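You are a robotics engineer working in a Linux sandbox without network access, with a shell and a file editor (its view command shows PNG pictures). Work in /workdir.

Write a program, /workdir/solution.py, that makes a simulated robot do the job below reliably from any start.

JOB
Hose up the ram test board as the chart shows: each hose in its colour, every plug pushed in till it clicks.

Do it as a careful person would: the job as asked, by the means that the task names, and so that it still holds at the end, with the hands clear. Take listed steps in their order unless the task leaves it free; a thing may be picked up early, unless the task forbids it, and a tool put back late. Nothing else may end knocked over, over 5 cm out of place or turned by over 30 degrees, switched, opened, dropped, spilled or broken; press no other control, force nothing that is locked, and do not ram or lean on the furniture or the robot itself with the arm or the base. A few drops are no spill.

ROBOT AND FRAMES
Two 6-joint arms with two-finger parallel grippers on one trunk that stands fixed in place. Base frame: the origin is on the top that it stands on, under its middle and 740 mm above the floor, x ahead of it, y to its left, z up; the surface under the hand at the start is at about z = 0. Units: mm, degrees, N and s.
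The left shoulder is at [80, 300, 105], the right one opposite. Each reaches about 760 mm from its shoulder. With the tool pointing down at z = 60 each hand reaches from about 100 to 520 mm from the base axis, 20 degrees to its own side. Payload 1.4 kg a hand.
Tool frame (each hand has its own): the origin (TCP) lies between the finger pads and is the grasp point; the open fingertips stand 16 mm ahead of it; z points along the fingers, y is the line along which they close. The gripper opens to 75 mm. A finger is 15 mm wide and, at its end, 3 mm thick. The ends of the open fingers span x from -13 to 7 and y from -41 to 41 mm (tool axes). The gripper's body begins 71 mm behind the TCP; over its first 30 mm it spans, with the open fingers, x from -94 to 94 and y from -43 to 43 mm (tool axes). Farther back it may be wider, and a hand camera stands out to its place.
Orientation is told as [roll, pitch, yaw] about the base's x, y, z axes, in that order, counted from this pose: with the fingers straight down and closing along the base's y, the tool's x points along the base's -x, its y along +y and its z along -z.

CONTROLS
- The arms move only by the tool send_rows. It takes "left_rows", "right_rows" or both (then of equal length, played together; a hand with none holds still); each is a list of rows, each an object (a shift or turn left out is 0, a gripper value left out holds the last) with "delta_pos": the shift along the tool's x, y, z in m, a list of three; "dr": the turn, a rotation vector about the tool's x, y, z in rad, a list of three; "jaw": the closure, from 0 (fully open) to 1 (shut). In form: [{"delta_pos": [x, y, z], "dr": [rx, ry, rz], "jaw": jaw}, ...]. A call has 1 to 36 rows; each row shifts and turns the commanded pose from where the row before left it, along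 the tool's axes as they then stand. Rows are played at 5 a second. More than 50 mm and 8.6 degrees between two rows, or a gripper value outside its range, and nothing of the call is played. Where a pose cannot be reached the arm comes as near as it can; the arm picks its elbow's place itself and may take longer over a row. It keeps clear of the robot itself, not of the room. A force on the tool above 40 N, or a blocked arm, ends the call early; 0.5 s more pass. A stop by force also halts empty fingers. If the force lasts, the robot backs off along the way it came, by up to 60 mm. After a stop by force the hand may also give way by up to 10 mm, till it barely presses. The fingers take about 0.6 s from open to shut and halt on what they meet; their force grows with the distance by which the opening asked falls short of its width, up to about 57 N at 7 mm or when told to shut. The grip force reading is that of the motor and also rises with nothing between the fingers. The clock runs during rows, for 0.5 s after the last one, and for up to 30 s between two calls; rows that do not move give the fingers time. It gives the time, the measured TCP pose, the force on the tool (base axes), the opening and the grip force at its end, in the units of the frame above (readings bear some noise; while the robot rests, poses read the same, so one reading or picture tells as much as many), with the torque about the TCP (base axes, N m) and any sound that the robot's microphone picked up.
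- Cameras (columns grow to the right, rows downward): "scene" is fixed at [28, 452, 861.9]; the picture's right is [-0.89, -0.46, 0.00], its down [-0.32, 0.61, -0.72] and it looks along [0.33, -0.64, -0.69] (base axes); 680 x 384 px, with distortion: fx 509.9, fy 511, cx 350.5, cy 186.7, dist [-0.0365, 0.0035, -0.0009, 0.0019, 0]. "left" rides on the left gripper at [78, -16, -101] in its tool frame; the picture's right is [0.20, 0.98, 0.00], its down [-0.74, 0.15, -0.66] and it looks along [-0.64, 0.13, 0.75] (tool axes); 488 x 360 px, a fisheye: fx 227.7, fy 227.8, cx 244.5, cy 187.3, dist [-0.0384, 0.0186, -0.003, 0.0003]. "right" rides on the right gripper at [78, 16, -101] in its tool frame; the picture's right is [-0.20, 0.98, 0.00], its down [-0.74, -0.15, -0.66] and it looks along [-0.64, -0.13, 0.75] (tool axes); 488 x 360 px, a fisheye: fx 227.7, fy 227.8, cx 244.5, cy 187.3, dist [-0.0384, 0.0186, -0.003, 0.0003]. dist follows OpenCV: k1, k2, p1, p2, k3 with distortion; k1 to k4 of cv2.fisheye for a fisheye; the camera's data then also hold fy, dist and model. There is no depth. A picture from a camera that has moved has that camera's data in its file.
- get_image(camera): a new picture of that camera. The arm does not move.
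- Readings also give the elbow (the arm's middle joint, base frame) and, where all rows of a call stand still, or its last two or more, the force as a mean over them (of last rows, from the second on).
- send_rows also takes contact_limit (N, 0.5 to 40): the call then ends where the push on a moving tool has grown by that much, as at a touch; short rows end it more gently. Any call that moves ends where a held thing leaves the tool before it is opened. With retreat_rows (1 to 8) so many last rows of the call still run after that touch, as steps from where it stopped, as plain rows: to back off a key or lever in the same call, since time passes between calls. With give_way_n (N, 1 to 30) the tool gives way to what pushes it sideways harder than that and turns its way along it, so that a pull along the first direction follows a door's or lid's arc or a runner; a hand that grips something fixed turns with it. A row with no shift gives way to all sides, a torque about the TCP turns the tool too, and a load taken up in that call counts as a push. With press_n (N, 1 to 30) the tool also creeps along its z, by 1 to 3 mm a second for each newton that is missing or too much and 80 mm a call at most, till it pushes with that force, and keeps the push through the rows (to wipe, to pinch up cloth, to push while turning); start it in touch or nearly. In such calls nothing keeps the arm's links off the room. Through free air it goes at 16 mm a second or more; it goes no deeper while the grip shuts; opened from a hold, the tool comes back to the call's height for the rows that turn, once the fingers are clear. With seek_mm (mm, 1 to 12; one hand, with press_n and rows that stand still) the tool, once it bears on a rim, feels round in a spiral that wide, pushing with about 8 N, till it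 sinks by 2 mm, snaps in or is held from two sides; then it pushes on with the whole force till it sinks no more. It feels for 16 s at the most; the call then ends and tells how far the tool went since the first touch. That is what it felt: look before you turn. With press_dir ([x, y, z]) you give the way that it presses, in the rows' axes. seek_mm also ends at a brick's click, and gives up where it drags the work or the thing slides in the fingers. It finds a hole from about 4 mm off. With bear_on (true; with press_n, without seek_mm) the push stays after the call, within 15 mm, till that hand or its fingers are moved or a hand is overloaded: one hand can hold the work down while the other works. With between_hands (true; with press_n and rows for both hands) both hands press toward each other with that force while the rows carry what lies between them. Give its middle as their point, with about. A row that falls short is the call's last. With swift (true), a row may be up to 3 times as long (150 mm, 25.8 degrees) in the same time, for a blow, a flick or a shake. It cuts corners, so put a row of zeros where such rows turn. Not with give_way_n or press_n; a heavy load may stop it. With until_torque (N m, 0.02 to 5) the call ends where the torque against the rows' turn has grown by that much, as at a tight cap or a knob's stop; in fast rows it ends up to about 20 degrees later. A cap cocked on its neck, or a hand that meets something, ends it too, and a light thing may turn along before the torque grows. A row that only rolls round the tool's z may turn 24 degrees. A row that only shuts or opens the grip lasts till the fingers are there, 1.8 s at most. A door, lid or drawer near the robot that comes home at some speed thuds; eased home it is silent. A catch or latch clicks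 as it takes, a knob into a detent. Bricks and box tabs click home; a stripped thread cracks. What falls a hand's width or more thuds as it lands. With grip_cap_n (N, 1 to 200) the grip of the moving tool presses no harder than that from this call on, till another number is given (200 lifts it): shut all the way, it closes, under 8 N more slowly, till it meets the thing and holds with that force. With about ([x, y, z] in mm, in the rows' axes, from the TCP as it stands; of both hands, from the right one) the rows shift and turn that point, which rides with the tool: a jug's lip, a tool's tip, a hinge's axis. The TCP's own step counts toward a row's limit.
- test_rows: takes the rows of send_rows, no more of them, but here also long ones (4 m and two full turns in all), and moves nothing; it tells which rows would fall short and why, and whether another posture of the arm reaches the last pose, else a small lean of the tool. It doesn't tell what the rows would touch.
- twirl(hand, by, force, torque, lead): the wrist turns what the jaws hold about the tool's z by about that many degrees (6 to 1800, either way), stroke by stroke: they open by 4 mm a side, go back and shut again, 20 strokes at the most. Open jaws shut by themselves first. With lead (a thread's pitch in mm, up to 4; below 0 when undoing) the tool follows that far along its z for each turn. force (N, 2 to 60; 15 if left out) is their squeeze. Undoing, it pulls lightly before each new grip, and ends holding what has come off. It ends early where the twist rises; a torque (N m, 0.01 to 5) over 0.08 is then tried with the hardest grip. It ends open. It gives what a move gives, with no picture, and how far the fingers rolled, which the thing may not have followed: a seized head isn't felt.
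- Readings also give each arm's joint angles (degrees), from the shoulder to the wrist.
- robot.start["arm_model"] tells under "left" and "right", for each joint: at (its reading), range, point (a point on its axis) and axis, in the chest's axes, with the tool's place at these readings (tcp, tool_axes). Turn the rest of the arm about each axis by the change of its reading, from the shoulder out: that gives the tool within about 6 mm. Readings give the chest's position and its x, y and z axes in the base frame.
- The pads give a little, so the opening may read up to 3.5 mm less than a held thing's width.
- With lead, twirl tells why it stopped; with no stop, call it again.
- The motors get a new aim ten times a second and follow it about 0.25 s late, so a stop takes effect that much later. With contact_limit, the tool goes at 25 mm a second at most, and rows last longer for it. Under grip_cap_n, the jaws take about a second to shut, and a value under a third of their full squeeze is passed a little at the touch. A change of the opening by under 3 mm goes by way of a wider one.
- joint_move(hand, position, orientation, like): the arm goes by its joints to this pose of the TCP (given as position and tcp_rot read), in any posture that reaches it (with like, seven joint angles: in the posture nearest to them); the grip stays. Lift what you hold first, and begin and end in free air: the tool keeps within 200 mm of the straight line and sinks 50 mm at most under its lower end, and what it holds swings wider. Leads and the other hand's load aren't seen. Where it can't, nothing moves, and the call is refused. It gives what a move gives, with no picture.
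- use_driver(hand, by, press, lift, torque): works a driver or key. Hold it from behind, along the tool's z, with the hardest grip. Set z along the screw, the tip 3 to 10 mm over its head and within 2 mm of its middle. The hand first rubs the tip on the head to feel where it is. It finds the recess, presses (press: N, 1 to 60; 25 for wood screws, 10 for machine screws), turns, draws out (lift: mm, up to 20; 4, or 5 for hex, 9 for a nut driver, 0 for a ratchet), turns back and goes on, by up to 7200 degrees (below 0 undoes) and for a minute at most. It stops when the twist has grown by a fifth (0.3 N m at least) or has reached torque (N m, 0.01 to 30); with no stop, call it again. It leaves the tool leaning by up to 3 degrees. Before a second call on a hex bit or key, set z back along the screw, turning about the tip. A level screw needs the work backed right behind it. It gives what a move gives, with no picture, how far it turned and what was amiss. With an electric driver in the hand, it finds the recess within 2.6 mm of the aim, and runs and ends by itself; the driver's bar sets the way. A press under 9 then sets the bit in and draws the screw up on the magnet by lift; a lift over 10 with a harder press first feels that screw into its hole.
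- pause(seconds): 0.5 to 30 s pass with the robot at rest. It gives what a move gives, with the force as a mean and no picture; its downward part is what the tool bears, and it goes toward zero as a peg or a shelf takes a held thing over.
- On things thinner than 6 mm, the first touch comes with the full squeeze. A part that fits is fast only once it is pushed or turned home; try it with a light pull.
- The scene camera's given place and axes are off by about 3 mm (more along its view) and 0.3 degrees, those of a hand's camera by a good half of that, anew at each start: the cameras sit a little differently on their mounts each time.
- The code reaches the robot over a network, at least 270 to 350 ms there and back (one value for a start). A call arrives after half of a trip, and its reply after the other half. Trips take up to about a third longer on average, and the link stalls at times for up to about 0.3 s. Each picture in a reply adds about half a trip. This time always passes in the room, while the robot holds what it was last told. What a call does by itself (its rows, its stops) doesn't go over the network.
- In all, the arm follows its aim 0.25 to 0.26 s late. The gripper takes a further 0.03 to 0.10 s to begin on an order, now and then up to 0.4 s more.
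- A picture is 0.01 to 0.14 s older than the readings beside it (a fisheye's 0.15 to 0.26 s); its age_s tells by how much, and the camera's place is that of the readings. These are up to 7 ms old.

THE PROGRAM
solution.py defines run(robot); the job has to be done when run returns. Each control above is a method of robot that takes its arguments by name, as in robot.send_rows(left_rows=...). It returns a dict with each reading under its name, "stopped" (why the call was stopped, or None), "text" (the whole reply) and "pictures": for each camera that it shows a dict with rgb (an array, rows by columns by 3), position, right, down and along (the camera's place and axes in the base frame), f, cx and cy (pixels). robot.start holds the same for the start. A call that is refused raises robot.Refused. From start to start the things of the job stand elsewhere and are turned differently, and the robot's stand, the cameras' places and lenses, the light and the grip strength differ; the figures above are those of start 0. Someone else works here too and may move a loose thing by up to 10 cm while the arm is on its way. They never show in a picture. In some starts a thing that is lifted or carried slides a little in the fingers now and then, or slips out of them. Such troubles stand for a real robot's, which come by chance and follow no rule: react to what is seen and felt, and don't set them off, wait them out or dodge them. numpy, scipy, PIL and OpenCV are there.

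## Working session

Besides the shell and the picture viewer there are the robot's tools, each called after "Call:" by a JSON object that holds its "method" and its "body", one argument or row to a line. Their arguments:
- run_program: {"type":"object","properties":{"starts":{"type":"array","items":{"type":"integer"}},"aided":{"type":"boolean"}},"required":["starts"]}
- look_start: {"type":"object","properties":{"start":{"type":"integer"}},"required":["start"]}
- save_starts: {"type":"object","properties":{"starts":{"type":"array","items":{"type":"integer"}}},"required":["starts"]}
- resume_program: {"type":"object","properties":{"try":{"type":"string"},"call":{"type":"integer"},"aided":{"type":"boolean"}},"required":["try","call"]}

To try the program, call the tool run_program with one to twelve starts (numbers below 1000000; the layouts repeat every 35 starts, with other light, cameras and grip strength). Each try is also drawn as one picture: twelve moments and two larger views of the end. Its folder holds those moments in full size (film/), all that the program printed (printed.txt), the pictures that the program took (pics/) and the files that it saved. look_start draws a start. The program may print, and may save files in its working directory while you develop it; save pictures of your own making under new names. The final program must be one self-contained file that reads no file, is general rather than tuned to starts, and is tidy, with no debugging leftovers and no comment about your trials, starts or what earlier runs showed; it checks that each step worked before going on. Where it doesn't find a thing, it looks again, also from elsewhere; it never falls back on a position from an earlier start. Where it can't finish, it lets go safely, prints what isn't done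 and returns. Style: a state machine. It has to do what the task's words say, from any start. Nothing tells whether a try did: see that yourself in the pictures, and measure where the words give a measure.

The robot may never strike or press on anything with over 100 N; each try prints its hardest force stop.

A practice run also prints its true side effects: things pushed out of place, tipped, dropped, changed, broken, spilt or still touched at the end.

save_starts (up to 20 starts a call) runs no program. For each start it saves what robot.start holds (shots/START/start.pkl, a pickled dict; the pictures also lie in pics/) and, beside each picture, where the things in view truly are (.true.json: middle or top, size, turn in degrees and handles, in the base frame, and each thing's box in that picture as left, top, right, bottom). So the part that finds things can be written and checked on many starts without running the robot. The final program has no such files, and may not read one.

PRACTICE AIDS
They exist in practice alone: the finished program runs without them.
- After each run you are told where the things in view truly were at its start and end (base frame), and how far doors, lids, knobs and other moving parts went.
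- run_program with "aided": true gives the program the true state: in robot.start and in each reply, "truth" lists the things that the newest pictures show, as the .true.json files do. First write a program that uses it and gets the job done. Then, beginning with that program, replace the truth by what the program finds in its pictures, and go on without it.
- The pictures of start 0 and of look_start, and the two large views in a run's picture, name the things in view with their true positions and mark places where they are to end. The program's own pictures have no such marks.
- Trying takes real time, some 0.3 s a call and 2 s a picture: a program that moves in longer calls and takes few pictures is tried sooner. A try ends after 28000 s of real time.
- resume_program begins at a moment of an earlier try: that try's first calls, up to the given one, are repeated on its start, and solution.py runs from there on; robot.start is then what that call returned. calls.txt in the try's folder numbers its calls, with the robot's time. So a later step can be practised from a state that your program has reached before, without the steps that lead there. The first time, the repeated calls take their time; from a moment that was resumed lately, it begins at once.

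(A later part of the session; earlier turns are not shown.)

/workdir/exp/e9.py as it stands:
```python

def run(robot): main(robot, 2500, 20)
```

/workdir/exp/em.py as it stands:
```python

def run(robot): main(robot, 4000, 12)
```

```bash
cd /workdir && wc -l lib/*.py exp/00_dev.py exp/e9.py exp/em.py && cat lib/10_geometry.py
```

```text
   246 lib/10_geometry.py
   143 lib/20_survey.py
   186 lib/30_room.py
   198 lib/35_plugs.py
   370 lib/40_rig.py
    68 lib/60_plan.py
   607 lib/70_job.py
     4 lib/90_main.py
   200 exp/00_dev.py
     2 exp/e9.py
     2 exp/em.py
  2026 total
from collections import namedtuple
from contextlib import suppress
from functools import cache, reduce
from itertools import permutations, product

import cv2
import numpy as np
from scipy.sparse.csgraph import dijkstra
from scipy.spatial.transform import Rotation as Rot

# ---------------------------------------------------------------- geometry (mm, degrees); most of it works on stacks

UP = np.array([0.0, 0.0, 1.0])
TOOL_DOWN = np.diag([-1.0, 1.0, -1.0])
RANDOM = np.random.default_rng(0)


def about(axis, deg):
    """Rotation about the x, y or z axis (0, 1, 2)."""
    a, i, j = np.radians(deg), (axis + 1) % 3, (axis + 2) % 3
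    R = np.zeros(np.shape(a) + (3, 3))
    R[..., axis, axis] = 1
    R[..., i, i] = R[..., j, j] = np.cos(a)
    R[..., j, i], R[..., i, j] = np.sin(a), -np.sin(a)
    return R


def turn(vector):
    return cv2.Rodrigues(np.radians(np.asarray(vector, float)))[0]


def rotvec(R):
    return Rot.from_matrix(R).as_rotvec(degrees=True)


def pose(R, p):
    T = np.zeros(np.broadcast_shapes(np.shape(R)[:-2], np.shape(p)[:-1]) + (4, 4))
    T[..., :3, :3], T[..., :3, 3], T[..., 3, 3] = R, p, 1
    return T


def inv(T):
    R = np.swapaxes(T[..., :3, :3], -1, -2)
    return pose(R, -(R @ T[..., :3, 3:])[..., 0])


def apply(T, points):
    """Points given in the frame T; for a stack of frames, a list of points for each."""
    origin = T[:3, 3] if T.ndim == 2 else T[..., None, :3, 3]
    return np.asarray(points, float) @ np.swapaxes(T[..., :3, :3], -1, -2) + origin


def shifted(T, by):
    return pose(T[..., :3, :3], T[..., :3, 3] + by)


def backed(T, by):
    return shifted(T, -by * T[..., :3, 2])


def nudged(T, step):
    """T turned (first three numbers) and shifted (last three) along its own axes."""
    return T @ pose(turn(step[:3]), step[3:6])


def between(A, B, t):
    return pose(A[:3, :3] @ turn(t * rotvec(A[:3, :3].T @ B[:3, :3])), A[:3, 3] + t * (B[:3, 3] - A[:3, 3]))


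def gap(A, B):
    """Distance and angle between two poses."""
    cos = ((A[..., :3, :3] * B[..., :3, :3]).sum((-1, -2)) - 1) / 2
    return norm(A[..., :3, 3] - B[..., :3, 3]), np.degrees(np.arccos(np.clip(cos, -1, 1)))


def norm(v):
    return np.sqrt(dot(v, v))


def dot(a, b):
    return np.einsum('...i,...i', a, b)


def unit(v):
    v = np.asarray(v, float)
    return v / np.maximum(norm(v), 1e-9)[..., None]


def heading(v):
    return np.degrees(np.arctan2(v[..., 1], v[..., 0]))


def toward(deg):
    return about(2, deg)[..., 0]


def wrap(deg):
    return (deg + 180) % 360 - 180


def spread(low, high, n):
    return RANDOM.uniform(low, high, (n, *np.shape(low)))


def sphere(n):
    """Directions spread evenly all round."""
    z = np.linspace(-1, 1, n)[:, None]
    return toward(137.508 * np.arange(n)) * np.sqrt(1 - z * z) + z * UP


def facing(yaw, lean, roll=0.0):
    """Tool axes with the fingers leaning forward from straight down, toward the heading yaw."""
    return about(2, yaw) @ about(1, -lean) @ TOOL_DOWN @ about(2, roll)


def jacobian(f, x, step):
    y = f(x)
    return y, np.array([(f(x + step * e) - y) / step for e in np.eye(len(x))]).T


# ---------------------------------------------------------------- arm kinematics

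SIDE = {'left': -1.0, 'right': 1.0}
OTHER = {'left': 'right', 'right': 'left'}
LOW = np.array([-148.0, -88.0, 20.0, -88.0, 2.0, -118.0])
HIGH = np.array([173.0, 118.0, 175.0, 88.0, 178.0, 118.0])
UPPER_ARM, FOREARM, WRIST_LINK = 264.0, np.array([245.0, 0.0, 60.0]), 74.0
FLANGE = np.array([[0.0, 0.0, 1.0], [0.0, 1.0, 0.0], [-1.0, 0.0, 0.0]])
WRIST_TO_TCP = np.array([44.0, 0.0, 166.3])
DRAWN_FOOT = {hand: np.array([60.0, -300.0 * side, 105.0]) for hand, side in SIDE.items()}
FOOT = dict(DRAWN_FOOT)  # where each arm truly stands, as far as the survey knows


def chain(hand, q):
    """The places of shoulder, elbow and the two wrist joints, their axes, and the tool's pose."""
    s, q = SIDE[hand], np.moveaxis(np.asarray(q, float), -1, 0)
    R = about(2, s * q[0])
    across, shoulder = R[..., 1], FOOT[hand] + 20 * R[..., 0]
    R = R @ about(1, q[1])
    elbow = shoulder + UPPER_ARM * R[..., 2]
    R = R @ about(1, q[2] - 90)
    bend = elbow + R @ FOREARM
    R = R @ about(1, q[3])
    wrist, swing = bend + WRIST_LINK * R[..., 0], -s * R[..., 2]
    R = R @ about(2, -s * (q[4] - 90)) @ about(0, s * q[5]) @ FLANGE
    return (np.stack([shoulder, elbow, bend, wrist], -2), np.stack([across, across, across, swing], -2),
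            pose(R, wrist + R @ WRIST_TO_TCP))


def forward(hand, q):
    return chain(hand, q)[2]


def inverse(hand, T):
    """Joint angles for a tool pose; where it is out of reach, the elbow's lies beyond its range."""
    s, R = SIDE[hand], T[..., :3, :3]
    wrist = T[..., :3, 3] - R @ WRIST_TO_TCP - FOOT[hand]
    base = heading(wrist)
    M = about(2, -base) @ R @ FLANGE.T
    swing = np.arcsin(np.clip(M[..., 1, 0], -1, 1))
    dip, roll = np.arctan2(-M[..., 2, 0], M[..., 0, 0]), np.arctan2(-M[..., 1, 2], M[..., 1, 1])
    r, z = norm(wrist[..., :2]) - 20 - WRIST_LINK * np.cos(dip), wrist[..., 2] + WRIST_LINK * np.sin(dip)
    a, b, d = UPPER_ARM, norm(FOREARM), np.hypot(r, z)
    lift = np.arctan2(r, z) - np.arccos(np.clip((a * a + d * d - b * b) / (2 * a * d), -1, 1))
    elbow = np.arccos(np.clip((d * d - a * a - b * b) / (2 * a * b), -1, 1)) + np.arctan2(FOREARM[2], FOREARM[0])
    return np.degrees(np.stack([s * np.radians(base), lift, elbow, dip - lift - elbow + np.pi / 2,
                                np.pi / 2 - s * swing, s * roll], -1))


def slack(q):
    """How far the joint nearest to an end of its range is from it."""
    return np.minimum(q - LOW, HIGH - q).min(-1)


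def gravity_torques(hand, q):
    """Rough load (N m) on the four joints that gravity bends."""
    joints, axes, T = chain(hand, q)
    shoulder, elbow, bend, wrist = np.moveaxis(joints, -2, 0)
    centres = np.stack([(shoulder + elbow) / 2, (elbow + bend) / 2, wrist, wrist + 10 * T[..., :3, 2],
                        wrist + T[..., :3, :3] @ [5, 0, 75]], -2)
    carried = np.triu(np.tile([1.4, 1.0, 0.45, 0.4, 0.7], (4, 1)))
    levers = carried @ centres - carried.sum(1)[:, None] * joints
    return 9.81e-3 * (levers[..., 0] * axes[..., 1] - levers[..., 1] * axes[..., 0])


# ---------------------------------------------------------------- cameras

class Picture:
    """A picture with its lens model; T is the camera's pose (right, down, along)."""

    def __init__(self, data):
        self.rgb = data['rgb']
        self.f, self.centre = np.array([data['f'], data['fy']]), np.array([data['cx'], data['cy']]) - 0.5
        self.k, self.fisheye = np.array(data['dist'], float), data['model'] == 'fisheye'
        u, _, vt = np.linalg.svd(np.array([data['right'], data['down'], data['along']], float).T)
        self.T = pose(u @ vt, data['position'])

    def project(self, points, T=None):
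        T = self.T if T is None else T
        d, k = (np.asarray(points, float) - T[:3, 3]) @ T[:3, :3], self.k
        x, y, z = d[..., 0], d[..., 1], d[..., 2]
        if self.fisheye:
            r = np.maximum(np.hypot(x, y), 1e-9)
            angle = np.arctan2(r, z)
            a2 = angle * angle
            g = angle * (1 + a2 * (k[0] + a2 * (k[1] + a2 * (k[2] + a2 * k[3])))) / r
            u, v = x * g, y * g
        else:
            z = np.maximum(z, 1e-3)
            a, b = x / z, y / z
            r2 = a * a + b * b
            g = 1 + r2 * (k[0] + r2 * (k[1] + r2 * k[4]))
            u = a * g + 2 * k[2] * a * b + k[3] * (r2 + 2 * a * a)
            v = b * g + k[2] * (r2 + 2 * b * b) + 2 * k[3] * a * b
        return np.stack([u, v], -1) * self.f + self.centre

    def rays(self, pixels):
        m, k = (np.asarray(pixels, float) - self.centre) / self.f, self.k
        if self.fisheye:
            r = np.maximum(norm(m), 1e-9)
            angle = r
            for _ in range(8):
                a2 = angle * angle
                angle = r / (1 + a2 * (k[0] + a2 * (k[1] + a2 * (k[2] + a2 * k[3]))))
            d = np.concatenate([m * (np.sin(angle) / r)[..., None], np.cos(angle)[..., None]], -1)
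        else:
            m = cv2.undistortPoints(m.reshape(-1, 1, 2), np.eye(3), k).reshape(m.shape)
            d = unit(np.concatenate([m, np.ones(m.shape[:-1] + (1,))], -1))
        return d @ self.T[:3, :3].T

    def on_level(self, pixels, z):
        """Where the rays through these pixels meet the level z."""
        d, eye = self.rays(pixels), self.T[:3, 3]
        return eye + d * ((z - eye[2]) / np.minimum(d[..., 2], -1e-3))[..., None]

    def sample(self, points, image=None, T=None):
        """The picture's values (or those of an image of its size) at a grid of points in the room."""
        uv = self.project(points, T).astype(np.float32)
        image = self.rgb.astype(np.float32) if image is None else image
        return cv2.remap(image, uv[..., 0], uv[..., 1], cv2.INTER_LINEAR)


def level_grid(centre, half_x, half_y, step):
    x, y = np.meshgrid(np.arange(-half_x, half_x + 1e-6, step), np.arange(-half_y, half_y + 1e-6, step), indexing='ij')
    return np.stack([x, y, np.zeros_like(x)], -1) + centre
```

```bash
cd /workdir && cat lib/30_room.py
```

```text
# ---------------------------------------------------------------- shapes: hands, arms, hoses and what is in the way

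HOSE_LENGTH, PLUG_LENGTH, PLUG_RADIUS, PIN_LENGTH = 290.0, 42.0, 7.5, 8.0
OPENING = 75.0

# Balls as x, y, z, radius and the room that they want; a finger's y counts from its pad.
FINGER = np.array([[x, r - 0.5, z, r, room] for z, r, room, xs in (
    (14, 2, 2, (2, -8)), (4, 4.5, 3, (1, -9, -18)), (-12, 8.5, 5, (-3, -17, -30)), (-32, 13.5, 7, (-8, -28, -46)),
    (-48, 14, 9, (-10, -35, -58, -80))) for x in xs])
PALM = np.array([[x, y, -70, 19, 10] for x in (-14, -45, -77) for y in (-31, 0, 31)]
                + [[-44, 0, z, 30, 12] for z in (-105, -140)]
                + [[25, 5, -120, 11, 10], [55, 10, -115, 11, 10], [85, 16, -110, 18, 10]], float)
LINK_RADII = np.array([38, 35, 35, 40, 36, 36, 36, 40, 55, 42, 42, 42, 50, 50], float)
FINGERS, HAND, NEAR_LINKS = 2 * len(FINGER), 2 * len(FINGER) + len(PALM), 4

# Boxes in the board's frame, as two corners: its plate and blocks, then the wall and the neighbours.
BLOCKS = np.array([[[-97, -180, -50], [97, 180, 10]], [[29, -178, 0], [71, 178, 42]],
                   [[-81, -134, 0], [-39, 76, 44]], [[-39, -110, 0], [-12, 10, 38]], [[-88, 124, 0], [-35, 164, 44]]], float)
AROUND = np.array([[[325, -2000, 0], [900, 2000, 900]], [[-130, 540, 0], [900, 2000, 70]],
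                   [[110, 480, 0], [900, 2000, 300]], [[-50, -2000, 0], [900, -500, 900]]], float)
CHART, CHART_SLOPE = np.array([[120, -218, -50], [400, 218, 270]], float), 0.45
TRUNK = np.array([[0, 0, 20, 60], [0, 0, 55, 58], [0, 0, 90, 52]] + [[-0.3 * s, 0, 120 + s, 36] for s in range(0, 500, 35)])
PLATES = np.array([[[30, 195, 0], [90, 405, 55]], [[30, -405, 0], [90, -195, 55]]], float)

Shape = namedtuple('Shape', 'centres radii room tool')


def hand_balls(hand, opening):
    finger = FINGER + [0, opening / 2, 0, 0, 0]
    return np.concatenate([finger, finger * [1, -1, 1, 1, 1], PALM * [1, SIDE[hand], 1, 1, 1]])


def arm_shape(hand, q, opening):
    """The balls that stand for an arm, and its tool's pose."""
    joints, axes, T = chain(hand, q)
    shoulder, elbow, bend, wrist = np.moveaxis(joints, -2, 0)
    motor, base = -SIDE[hand] * axes[..., 3, :], FOOT[hand] + 0 * wrist
    crook = 45 * np.cross(unit(bend - elbow), axes[..., 0, :])
    links = [wrist, wrist + 35 * motor, wrist + 62 * motor, bend]
    links += [bend + t * (elbow - bend) + t * crook for t in (0.2, 0.4, 0.6, 0.8)]
    links += [elbow + t * (shoulder - elbow) for t in (0, 0.25, 0.5, 0.75)] + [base, base - 54 * UP]
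    parts = hand_balls(hand, opening)
    return Shape(np.concatenate([apply(T, parts[:, :3]), np.stack(links, -2)], -2), np.r_[parts[:, 3], LINK_RADII],
                 np.r_[parts[:, 4], np.full(len(links), 15.0)], T)


def box_distance(points, box):
    d = np.abs(points - box.mean(0)) - (box[1] - box[0]) / 2
    return norm(np.maximum(d, 0)) + np.minimum(np.maximum(np.maximum(d[..., 0], d[..., 1]), d[..., 2]), 0)


def ball_distance(points, centres, radii):
    """From each point to the nearest of the balls."""
    a, b = points.astype(np.float32), centres.astype(np.float32)
    squares = dot(a, a)[..., None] + dot(b, b)[..., None, :] - 2 * a @ np.swapaxes(b, -1, -2)
    return (np.sqrt(np.maximum(squares, 0)) - np.asarray(radii, np.float32)).min(-1)


def cramp(hand, q, shape, extra=0.0):
    """How near an arm is to itself, to the plates under the arms and to the ends of its ranges: at 1 it is stuck."""
    centres, radii, far = shape.centres[..., :HAND, :], shape.radii[:HAND], slice(HAND + NEAR_LINKS + 1, None)
    own = (ball_distance(centres, shape.centres[..., far, :], shape.radii[far]) - radii).min(-1)
    plates = (np.minimum(*(box_distance(centres, box) for box in PLATES)) - radii).min(-1)
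    wrist_out = dot(shape.centres[..., HAND, :] - FOOT[hand], toward(SIDE[hand] * q[..., 0]))
    return np.max([(55 + extra / 2 - own) / 23, (24 + extra / 2 - plates) / 15, (75 - wrist_out) / 45, (10 - slack(q)) / 8], 0)


def along(plug, s):
    """The point on a plug's axis s behind its tip. A plug's pose has its origin at the tip and z toward the hose."""
    return plug[..., :3, 3] + s * plug[..., :3, 2]


def leaning(plug):
    """The way that a hose leaves a held plug: it is bent somewhat away from the hand, along the plug's x."""
    return unit(plug[..., :3, 2] + 0.35 * plug[..., :3, 0])


def curve(*knots):
    t = np.linspace(0.15, 1, 14)[:, None]
    return np.hstack([(1 - t) ** 3, 3 * t * (1 - t) ** 2, 3 * t * t * (1 - t), t ** 3]) @ np.stack(np.broadcast_arrays(*knots), -2)


def hanging(plug, drift=None):
    """The tip of the far plug of a hose that dangles from this one, and points along that hose.

    Drift is how far that tip was seen to be off its usual place: outward, sideways and up."""
    lean = leaning(plug)
    rise, rises = np.degrees(np.arcsin(np.clip(lean[..., 2], -1, 1))), [-90, -65, -20, 10, 40, 70]
    out, drop = np.interp(rise, rises, [0, 60, 110, 128, 136, 132]), np.interp(rise, rises, [353, 338, 300, 268, 235, 205])
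    offset = np.stack([out, 0 * out, -drop], -1) + (0 if drift is None else drift)
    tip = along(plug, 21) + (about(2, heading(lean)) @ offset[..., None])[..., 0]
    return tip, curve(along(plug, PLUG_LENGTH), along(plug, PLUG_LENGTH) + 90 * lean, tip + 220 * UP, tip)


def spanned(a, b):
    """Points along a hose between two plugs."""
    stiff = PLUG_LENGTH + np.maximum(230 - 0.6 * norm(along(a, 77) - along(b, 77)), 90)[..., None]
    return curve(along(a, PLUG_LENGTH), along(a, stiff), along(b, stiff), along(b, PLUG_LENGTH))


def tension(a, b):
    """How taut a hose between two plugs is, or how far it is drawn back over a hand that holds one: 1 is too much."""
    way = unit(along(b, 77) - along(a, 77))
    backs = np.maximum([-dot(way, a[..., :3, 0]), dot(way, b[..., :3, 0])], 0)
    stiff = 35 + 75 * backs
    needed = stiff.sum(0) + norm(along(a, PLUG_LENGTH + stiff[0, ..., None]) - along(b, PLUG_LENGTH + stiff[1, ..., None]))
    return np.maximum((needed - HOSE_LENGTH + 40) / 65, 0.92 * backs.max(0))


def arch(a, b):
    """Balls along a hose that stands between the ports at a and b; they grow toward the top, since it may lean."""
    t = np.linspace(0, np.pi, 21)[:, None]
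    height = 2 * HOSE_LENGTH / np.pi - norm(b - a) / 2 - 4
    return np.hstack([(a + b) / 2 + np.cos(t) * (a - b) / 2 + UP * (PLUG_LENGTH - PIN_LENGTH + height * np.sin(t)),
                      4 + 0.2 * height * np.sin(t)])


class Room:
    """The things that stand still: table, board, chart, the robot's trunk and the hoses that are in."""

    def __init__(self, survey):
        self.survey, self.chart = survey, CHART * [1, 3, 1]
        self.links, self.anchor = [], None  # the ports of the hoses that are in, and of one that is in with one plug
        self.reached_for = None  # the port of a plug that is to be taken, and so is not in the way

    def board_found(self):
        self.chart = CHART

    @property
    def free(self):
        return np.array([port != self.anchor and not any(port in link for link in self.links) for port in PORTS])

    def seated(self, port):
        """The pose of a plug that is home in a port; as no hand holds it, it has no x and y."""
        return pose(np.diag(UP), self.survey.port(port) - PIN_LENGTH * UP)

    def to_chart(self, points):
        p = apply(inv(self.survey.board()), points)
        return 0.91 * box_distance(p - CHART_SLOPE * p[..., 2:] * [1, 0, 0], self.chart)

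    def things(self, points):
        """Distance from the nearest hard thing on the table."""
        p, d = apply(inv(self.survey.board()), points), self.to_chart(points)
        for box in (*BLOCKS, *AROUND):
            d = np.minimum(d, box_distance(p, box))
        d = np.minimum(d, ball_distance(points, TRUNK[:, :3], TRUNK[:, 3]))
        taken = ~self.free & [port != self.reached_for for port in PORTS]
        if taken.any():
            plugs = PORT_POINTS[taken][:, None] + np.outer([7, 17, 27], UP)
            d = np.minimum(d, ball_distance(p, plugs.reshape(-1, 3), PLUG_RADIUS))
        return d

    def hard(self, points):
        return np.minimum(self.things(points), points[..., 2])

    def resting(self, points):
        """These points, each at the height of the axis of a plug that lies there on the table or the board."""
        p, z = apply(inv(self.survey.board()), points)[..., :2], 0.0
        for low, high in BLOCKS:
            z = np.maximum(z, high[2] * ((p > low[:2]) & (p < high[:2])).all(-1))
        return points * [1, 1, 0] + np.multiply.outer(z + PLUG_RADIUS, UP)

    def soft(self, points):
        """Distance from the nearest hose that is in."""
        if not self.links:
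            return np.full(points.shape[:-1], 999.0)
        balls = np.concatenate([arch(*map(self.survey.port, link)) for link in self.links])
        return ball_distance(points, balls[:, :3], balls[:, 3])

    def squash(self, hand, tools):
        """How hard a hand at each of these poses bears on the hoses that are in; they are stiffest near their plugs."""
        balls, total = hand_balls(hand, 2 * PLUG_RADIUS), np.zeros(tools.shape[:-2])
        for link in self.links:
            points = arch(*map(self.survey.port, link))[:, :3]
            from_plug = HOSE_LENGTH / 2 - np.abs(np.linspace(-0.5, 0.5, len(points))) * HOSE_LENGTH
            depth = np.maximum(8 - ball_distance(apply(inv(tools), points), balls[:, :3], balls[:, 3]), 0)
            total += depth @ (100 / (1200 + from_plug ** 2))
        return total

    def leeway(self, points, ends, balls, above=0.0):
        """How near the lines from near these points to their ends come to a ball or, above that height, a thing."""
        line = (points + 18 * unit(ends - points))[..., None, :]
        line = line + np.linspace(0, 1, 24)[:, None] ** 1.5 * (ends[..., None, :] - line)
        return np.minimum(ball_distance(line, *balls), np.where(line[..., 2] > above, self.things(line), 99)).min(-1)
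```

```bash
cd /workdir && cat lib/40_rig.py
```

```text
# ---------------------------------------------------------------- moving the arms

SHAKE = np.outer([1, -1, 0.7, -0.7, 0.45, -0.45, 0.2, 0], [0.7, 0.8, 0.8, 1.0, 1.0, 1.2])
REST = np.array([-35.0, -30.0, 125.0, 45.0, 90.0, 0.0])
LEVERS = np.array([1, 1, 0.8, 0.6, 0.5, 0.4])
SOFTNESS = np.array([0.8, 0.78, 0.85, 5.9, 6.6, 6.5])  # degrees for each N m
HOSE_GRIP, PLUG_GRIP, MORE_THAN_PLUG = 2.0, 10.0, 17.8


class Setback(Exception):
    """A step could not be planned, or did not do what it should."""


def effort(hand, a, b):
    """How many rows at full speed it takes from the joint angles a to b, if these are near each other."""
    length, angle = gap(forward(hand, a), forward(hand, b))
    return np.maximum(np.maximum(length / 42, angle / 7.5), np.abs(b - a).max(-1) / 11)


def timed(knots, pace=1.0, ramp=2):
    """Each hand's joint angles, row by row, along its knots; the speed rises and falls smoothly over ramp rows."""
    knots = {hand: np.concatenate([np.linspace(a, b, 8, endpoint=False) for a, b in zip(k, k[1:])] + [k[-1:]])
             for hand, k in knots.items()}
    ends = np.cumsum(np.r_[0, np.max([effort(hand, k[:-1], k[1:]) for hand, k in knots.items()], 0) + 1e-6])
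    count = int(np.ceil(max(ends[-1] + ramp, min(ends[-1] / pace + ramp, 36), 2 * ramp)))
    t = np.arange(count) + 0.5
    s = np.cumsum(np.sin(np.pi / 2 * np.minimum(np.minimum(t, count - t) / ramp, 1)) ** 2)
    return {hand: np.array([np.interp(s / s[-1], ends / ends[-1], joint) for joint in k.T]).T for hand, k in knots.items()}


def bending(hand, q, grip):
    """By how many degrees each joint has to be told to go on for the held plug to press down with one newton."""
    heights = (forward(hand, q[..., None, :] + 0.01 * np.eye(7, 6)) @ grip[..., None, :, :])[..., 2, 3]
    return 18 / np.pi * (heights[..., 6:] - heights[..., :6]) * SOFTNESS


def yielding(gaps):
    """How tight the least of these gaps to a hose is; as a hose gives way, this stays under 1."""
    return 1 - np.exp(np.minimum(gaps.min(-1) - 30, 0) / 35)


def distance(a, b):
    """A measure of the way between two sets of joint angles."""
    return norm((a - b) * LEVERS)


def cheapest_way(costs, toll):
    """The nodes from the first to the second; each edge's toll is added to its cost only once a best way takes it."""
    paid = set()
    while True:
        before, way = dijkstra(costs, indices=1, return_predecessors=True)[1], [0]
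        while way[-1] != 1:
            way.append(before[way[-1]])
        fresh = [edge for edge in zip(way, way[1:]) if edge not in paid]
        if not fresh:
            return way
        for i, j in fresh:
            costs[i, j] = costs[j, i] = costs[i, j] + toll(i, j)
            paid |= {(i, j), (j, i)}


class Arm:
    """One arm, addressed in true joint angles and poses: the survey's errors are taken off each command."""

    def __init__(self, rig, hand):
        self.rig, self.hand = rig, hand
        self.aim = self.joints()
        self.doubt = 25.0
        self.grip, self.sure = None, True
        self.resting = self.adrift = False
        self.barred = np.full((1, 6), 999.0)

    def reading(self, name):
        return self.rig.state[f'{self.hand}_{name}']

    def joints(self):
        return np.delete(self.reading('joint angles'), 2)

    def true(self, q):
        return q + self.rig.survey.error(self.hand, q)

    def goal(self):
        """The true joint angles that the arm is told to hold."""
        return self.true(self.aim)

    def tool(self):
        return forward(self.hand, self.true(self.joints()))

    def plug(self):
        return self.tool() @ self.grip

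    def shape(self):
        return arm_shape(self.hand, self.true(self.joints()), self.reading('opening'))

    def rows(self, path):
        """The rows that lead through these true joint angles, and the commanded angles after each."""
        aims = path - self.rig.survey.error(self.hand, path - self.rig.survey.error(self.hand, path))
        poses = forward(self.hand, np.vstack([self.aim, aims]))
        return [{'delta_pos': (D[:3, 3] / 1000).tolist(), 'dr': np.radians(rotvec(D[:3, :3])).tolist()}
                for D in inv(poses[:-1]) @ poses[1:]], aims

    def move(self, *poses, pace=1.0, ramp=2, shake=0.0, **options):
        """A straight move through the poses; a dying shake at its end works the joints through their friction."""
        poses = [forward(self.hand, self.goal()), *poses]
        knots = inverse(self.hand, np.array([poses[0]] + [between(a, b, t) for a, b in zip(poses, poses[1:])
                                                          for t in (1 / 3, 2 / 3, 1)]))
        if slack(knots[1:]).min() < min(-1, slack(knots[0]) - 1):
            raise Setback('a pose is out of reach')
        path = timed({self.hand: knots}, pace, ramp)[self.hand]
        self.rig.play({self.hand: np.vstack([path, path[-1] + shake * SHAKE]) if shake else path}, **options)

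    def settle(self, tool, **options):
        """Goes to a pose as exactly as the joints allow; returns by how much the command has to lie off it."""
        bias = np.zeros(3)
        for attempt in range(3):
            self.move(shifted(tool, bias), pace=0.5, shake=0.7 if attempt else 1.0, **options)
            miss = tool[:3, 3] - self.tool()[:3, 3]
            if norm(miss) < 1.3 or attempt == 2:
                break
            bias += 0.7 * miss
        return bias

    def jaws(self, opening):
        """Opens the fingers so wide, or shuts them; returns the opening that they come to."""
        if opening:
            self.grip = None
        self.rig.play({self.hand: np.tile(self.goal(), (3, 1))}, opening=opening)
        return self.reading('opening')

    def sync(self):
        """After a stop the commanded pose is known only roughly: a move by the joints, on the spot, sets it anew."""
        if self.adrift:
            self.adrift, aim = False, self.joints()
            with suppress(self.rig.robot.Refused):
                self.rig.take(self.rig.robot.joint_move(hand=self.hand, position=self.reading('position'),
                                                        orientation=self.reading('tcp_rot'), like=self.reading('joint angles')))
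                self.aim = aim

    def bear(self, plug, offsets, tilts, forces):
        """Leads the held plug through these offsets and tilts about its tip, pressing it down with these forces."""
        plugs = pose(Rot.from_rotvec(tilts, degrees=True).as_matrix() @ plug[:3, :3], plug[:3, 3] + offsets)
        path = inverse(self.hand, plugs @ inv(self.grip))
        self.rig.play({self.hand: path + np.outer(forces, bending(self.hand, path[0], self.grip))})

    def feel(self, plug, radius, rows):
        """Sets the plug down lightly and rubs its tip round in a dying spiral, so that it drops into a hole nearby."""
        k = np.arange(rows)
        oval = (toward(60.0 * k) * [1.2, 0.9, 0]) @ about(2, heading(plug[:3, 0])).T  # the tip's place is least sure ahead
        offsets = oval * np.interp(k, [5, 8, rows - 1], [0, radius, 0])[:, None]
        self.bear(plug, offsets + np.outer(np.interp(k, [0, 4], [5, -2]), UP), 0 * offsets, np.interp(k, [2, 5], [0, 2]))

    def push(self, plug, force, tilt):
        """Pushes the plug down and eases off again, rocking it meanwhile so that it does not jam."""
        ramp, rocking = int(force / 3) + 1, int(5 * tilt)
        k = np.arange(2 * ramp + rocking)
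        tilts = toward(60.0 * k) * np.interp(k, [1, ramp + 0.7 * rocking, ramp + rocking + 2], [0, tilt, 0])[:, None]
        self.bear(plug, -6 * UP, tilts, np.interp(k, [-1, ramp - 1, ramp + rocking - 1, k[-1]], [0, force, force, 0]))


class Rig:
    """The robot's two arms and their cameras, with the means to plan their moves."""

    def __init__(self, robot):
        self.robot, self.state = robot, robot.start
        FOOT.update(DRAWN_FOOT)
        self.arms = {hand: Arm(self, hand) for hand in SIDE}
        self.survey = Survey({hand: inv(forward(hand, arm.joints())) @ Picture(robot.start['pictures'][hand]).T
                              for hand, arm in self.arms.items()})
        self.room = Room(self.survey)
        self.woods = {hand: [] for hand in SIDE}
        self.dangling = self.drift = None
        self.sounds = ''

    def take(self, reply):
        self.state = {**self.state, **reply}
        self.sounds += str(reply.get('heard') or '')
        return reply

    def check_grips(self):
        for hand, arm in self.arms.items():
            if arm.grip is not None and arm.reading('opening') < HOSE_GRIP:
                arm.grip = None
                raise Setback(f'the plug has slipped from the {hand} hand')
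            if arm.grip is not None and arm.reading('opening') < PLUG_GRIP and arm.sure:
                arm.grip, arm.sure = backed(arm.grip, 25), False
                raise Setback(f'the plug has slid through the {hand} hand')

    def play(self, paths, opening=None, **options):
        """Plays paths of true joint angles together."""
        for hand in paths:
            self.arms[hand].sync()
        plans = {hand: self.arms[hand].rows(path) for hand, path in paths.items()}
        if opening is not None:
            for rows, _ in plans.values():
                rows[0]['jaw'] = float(1 - opening / OPENING)
        for i in range(0, min(map(len, paths.values())), 36):
            reply = self.take(self.robot.send_rows(
                **{f'{hand}_rows': rows[i:i + 36] for hand, (rows, _) in plans.items()}, **options))
            barred = [hand for hand in paths if any(key.startswith(f'{hand} hand out of reach') for key in reply)]
            for hand, (_, aims) in plans.items():
                self.arms[hand].aim, self.arms[hand].resting = aims[i:i + 36][-1], False
            for hand in SIDE if reply['stopped'] else barred:
                arm = self.arms[hand]
                arm.aim, arm.adrift = arm.joints(), True
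                if hand in barred:
                    arm.barred = np.vstack([arm.barred, arm.goal()])
            self.check_grips()
            if reply['stopped'] or barred:
                raise Setback('a move was cut short')

    def pause(self, seconds):
        self.take(self.robot.pause(seconds=seconds))
        self.check_grips()

    def look(self, hand, reach=12):
        """A new picture from a hand, with the best estimate of its true pose."""
        picture = Picture(self.take(self.robot.get_image(camera=hand))['pictures'][hand])
        read = shifted(picture.T @ inv(self.survey.mounts[hand]), FOOT[hand] - DRAWN_FOOT[hand])
        picture.hand, picture.q = hand, inverse(hand, read)
        picture.ports = self.survey.learn(hand, picture.q, picture, self.room.free, reach)
        self.woods[hand] += [wood for wood in [wood_colour(picture.rgb)] if wood is not None]
        picture.shares = shares(picture.rgb * (WOOD / np.median(self.woods[hand] or [WOOD], 0)))
        picture.arms = [arm.shape()[:2] for arm in self.arms.values()]
        return picture

    def arm_crowding(self, hand, q, shape, other, extra):
        arm, centres, radii = self.arms[hand], shape.centres[..., :-2, :], shape.radii[:-2]
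        room = shape.room[:-2] + extra + arm.doubt
        tight = [1 - (self.room.hard(centres) - radii) / room, 0.9 - distance(q[..., None, :], arm.barred) / 25]
        if other:
            tight.append(1 - (ball_distance(centres, other.centres, other.radii) - radii - 22) / (room + 10))
        soft = (0.84 + extra / 40) * yielding(self.room.soft(centres) - radii - extra)
        return reduce(np.maximum, [t.max(-1) for t in tight] + [soft], cramp(hand, q, shape, extra))

    def hose_crowding(self, moving, shapes, reaching):
        holders = [hand for hand, arm in self.arms.items() if arm.grip is not None]
        ends = [shapes[hand].tool @ self.arms[hand].grip for hand in holders]
        carried, tight, hose, distances = any(hand in moving for hand in holders), 0.0, None, []
        if holders and self.room.anchor:
            ends.append(self.room.seated(self.room.anchor))
        if len(ends) == 2:
            tight, hose = carried * tension(*ends), spanned(*ends)
        elif holders:
            tight = carried * np.minimum((ends[0][..., 2, 0] + 0.2) / 0.45, 0.95)  # or the hose falls over the hand
            hose = hanging(ends[0], self.drift)[1] if self.dangling else None
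        if self.dangling in moving:
            palm = shapes[self.dangling].centres[..., FINGERS:, :], shapes[self.dangling].radii[FINGERS:]
            distances += [self.room.hard(hose), ball_distance(hose, *palm) + 20]
            sway = np.linspace(0.15, 1, hose.shape[-2]) * (55 if self.drift is None else 25)
            tight = np.maximum(tight, yielding(self.room.soft(hose) - sway - 5))
        if hose is not None and not reaching:
            distances += [ball_distance(hose, *shapes[hand][:2]) for hand in SIDE if hand not in holders]
        return reduce(np.maximum, [np.minimum(0.8 - d.min(-1) / 50, 0.98) for d in distances], tight)

    def crowding(self, joints, extra=0.0, opening=None, reaching=False, alone=False):
        """How tight these stacks of joint angles are, by hand: 0 is roomy, and at 1 something touches.

        A hand that is reaching may touch the hose in work; one that is alone minds neither that nor the other arm."""
        shapes = {hand: arm_shape(hand, joints.get(hand, arm.goal()),
                                  opening if opening and hand in joints and arm.grip is None else arm.reading('opening'))
                  for hand, arm in self.arms.items()}
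        tight = [self.arm_crowding(hand, q, shapes[hand], None if alone else shapes[OTHER[hand]], extra)
                 for hand, q in joints.items()]
        return reduce(np.maximum, tight, 0.0 if alone else self.hose_crowding(joints, shapes, reaching))

    def choose(self, poses, cost, limit=0.7, **options):
        """The index of the cheapest candidate with room. Poses go by hand, candidate and the steps of a candidate."""
        joints = {hand: inverse(hand, T if T.ndim == 4 else T[:, None]) for hand, T in poses.items()}
        cost = cost + sum(np.maximum(q[:, 0, 0] - 100, 0) / 12 for q in joints.values())  # or an arm is hemmed in by the trunk
        order = np.flatnonzero(np.min([slack(q).min(1) for q in joints.values()], 0) > 10 - 8 * limit)
        order, best, lowest = order[np.argsort(cost[order])], None, np.inf
        for i in range(0, len(order), 60):
            part = order[i:i + 60]
            if cost[part[0]] >= lowest:
                break
            tight = self.crowding({hand: q[part] for hand, q in joints.items()}, **options).max(1)
            total = np.where(tight < limit, cost[part] + 10 * tight ** 2, np.inf)
            if total.min() < lowest:
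                best, lowest = part[total.argmin()], total.min()
        return best, lowest

    def roadmap(self, hands, ends, boldness, count=300):
        """Joint angles for these hands: ways out of both ends, and random ones beside and above the line between them."""
        def tools(nodes, change):
            return np.stack([inverse(hand, change(forward(hand, nodes[:, i]))) for i, hand in enumerate(hands)], 1)

        escapes = np.concatenate([tools(ends, lambda T: shifted(backed(T, back), rise * UP))
                                  for rise, back in ((50, 0), (110, 0), (170, 0), (0, 70), (70, 70), (150, 70))])
        line = ends[0] + spread(-0.1, 1.1, count)[:, None, None] * (ends[1] - ends[0])
        noise = RANDOM.normal([0, -8, -5, 0, 0, 0], [15, 15, 20, 25, 20, 20], line.shape) * spread(0.2, 1.3, count)[:, None, None]
        lifts = boldness * RANDOM.normal([0, 0, 60], [45, 45, 55], (count, 3))
        nodes = np.concatenate([line + boldness * noise, tools(line, lambda T: shifted(T, lifts)) + noise / 4])
        return escapes, RANDOM.permutation(nodes)

    def route(self, goals):
        """Waypoints from the present joint angles to the goals: the best way through a lazily checked random roadmap."""
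        def tight(nodes, extra=15.0):
            return self.crowding({hand: nodes[:, i] for i, hand in enumerate(goals)}, extra)

        def line(a, b):
            return np.linspace(a, b, int(norm(distance(a, b)) / 2) + 3)

        way = ends = np.array([[self.arms[hand].goal() for hand in goals], list(goals.values())])
        at_ends = tight(ends, 0).max()
        for boldness in (1.0, 1.8):
            escapes, nodes = self.roadmap(goals, ends, boldness)
            nodes = np.concatenate([ends, way[1:-1], escapes[tight(escapes, 0) < 1],
                                    nodes[np.argsort(np.maximum(tight(nodes), 0.4), kind='stable')[:38]]])
            way = nodes[cheapest_way(norm(distance(nodes[:, None], nodes)) + 25,
                                     lambda i, j: 500 * (tight(line(nodes[i], nodes[j])) ** 6).sum())]
            worst = max(tight(line(a, b), 0).max() for a, b in zip(way, way[1:]))
            if worst < max(0.6, at_ends + 0.1):
                break
        if worst > max(1, at_ends + 0.2):
            raise Setback('there is no free way for the arm')
        return [dict(zip(goals, node)) for node in way]

    def travel(self, goals, shake=0.0, opening=None):
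        """Takes the arms to true joint angles, round whatever is in the way, and gently if they hold a hose."""
        way = self.route(goals)
        loaded = any(self.arms[hand].grip is not None for hand in goals)
        legs = [timed({hand: np.array([a[hand], b[hand]]) for hand in goals}, *((0.7, 9) if loaded else (1.0, 2)))
                for a, b in zip(way, way[1:])]
        if shake:
            legs.append({hand: q + shake * SHAKE for hand, q in goals.items()})
        while legs:
            paths = legs.pop(0)
            while legs and sum(max(map(len, p.values())) for p in (paths, legs[0])) <= 36:
                paths = {hand: np.vstack([paths[hand], more]) for hand, more in legs.pop(0).items()}
            self.play(paths, opening)

    def rest(self, hand):
        """Folds an arm out of the other one's way."""
        if not self.arms[hand].resting:
            joints = REST + spread(-1, 1, 3000).reshape(-1, 6) * [50, 35, 35, 35, 0, 0]
            best, _ = self.choose({hand: forward(hand, joints)}, norm(joints - REST) / 25, limit=1.0, extra=15.0)
            if best is None:
                raise Setback('there is no place to rest')
            self.travel({hand: joints[best]})
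            self.arms[hand].resting = True

    def viewpoints(self, hand, targets, near, far, count=4000):
        """Random tool poses within reach that show one of the targets, and their cameras' poses."""
        R = facing(spread(-150, 150, count), spread(-30, 75, count), spread(-40, 40, count))
        sight = (R @ unit(spread([-0.45, -0.35, 1], [-0.1, 0.35, 1], count))[..., None])[..., 0]
        eyes = RANDOM.choice(np.atleast_2d(targets), count) - sight * spread(near, far, count)[:, None]
        tools = pose(R, eyes - R @ self.survey.mount(hand)[:3, 3])
        tools = tools[slack(inverse(hand, tools)) > 8]
        return tools, tools @ self.survey.mount(hand)

    def shows(self, hand, cameras, points, fingers=False):
        """Which of the points lie in each camera's picture, clear of its hand or else at least of its palm."""
        d = unit(apply(inv(cameras), points))
        x, _, z = np.moveaxis(d @ self.survey.mount(hand)[:3, :3].T, -1, 0)
        return (d[..., 2] > 0.56) & (d[..., 1] > -0.95 * d[..., 2]) & (-x < (1.4 if fingers else 0.6) * z)

    def detour(self, hand, tools):
        """A cost for the way from here to each of these poses."""
        return distance(inverse(hand, tools), self.arms[hand].goal()) / 100

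    def view(self, hand, tools, cost, reach=12, shake=0.0):
        """A picture from the best of these tool poses."""
        loose = np.clip(2 - gravity_torques(hand, inverse(hand, tools))[:, 0], 0, 2)  # a shoulder without load has play
        best, _ = self.choose({hand: tools}, cost + self.detour(hand, tools) + 2 * loose, limit=0.5, extra=8.0)
        if best is None:
            raise Setback('there is no place to look from')
        self.travel({hand: inverse(hand, tools[best])}, shake)
        return self.look(hand, reach)
```

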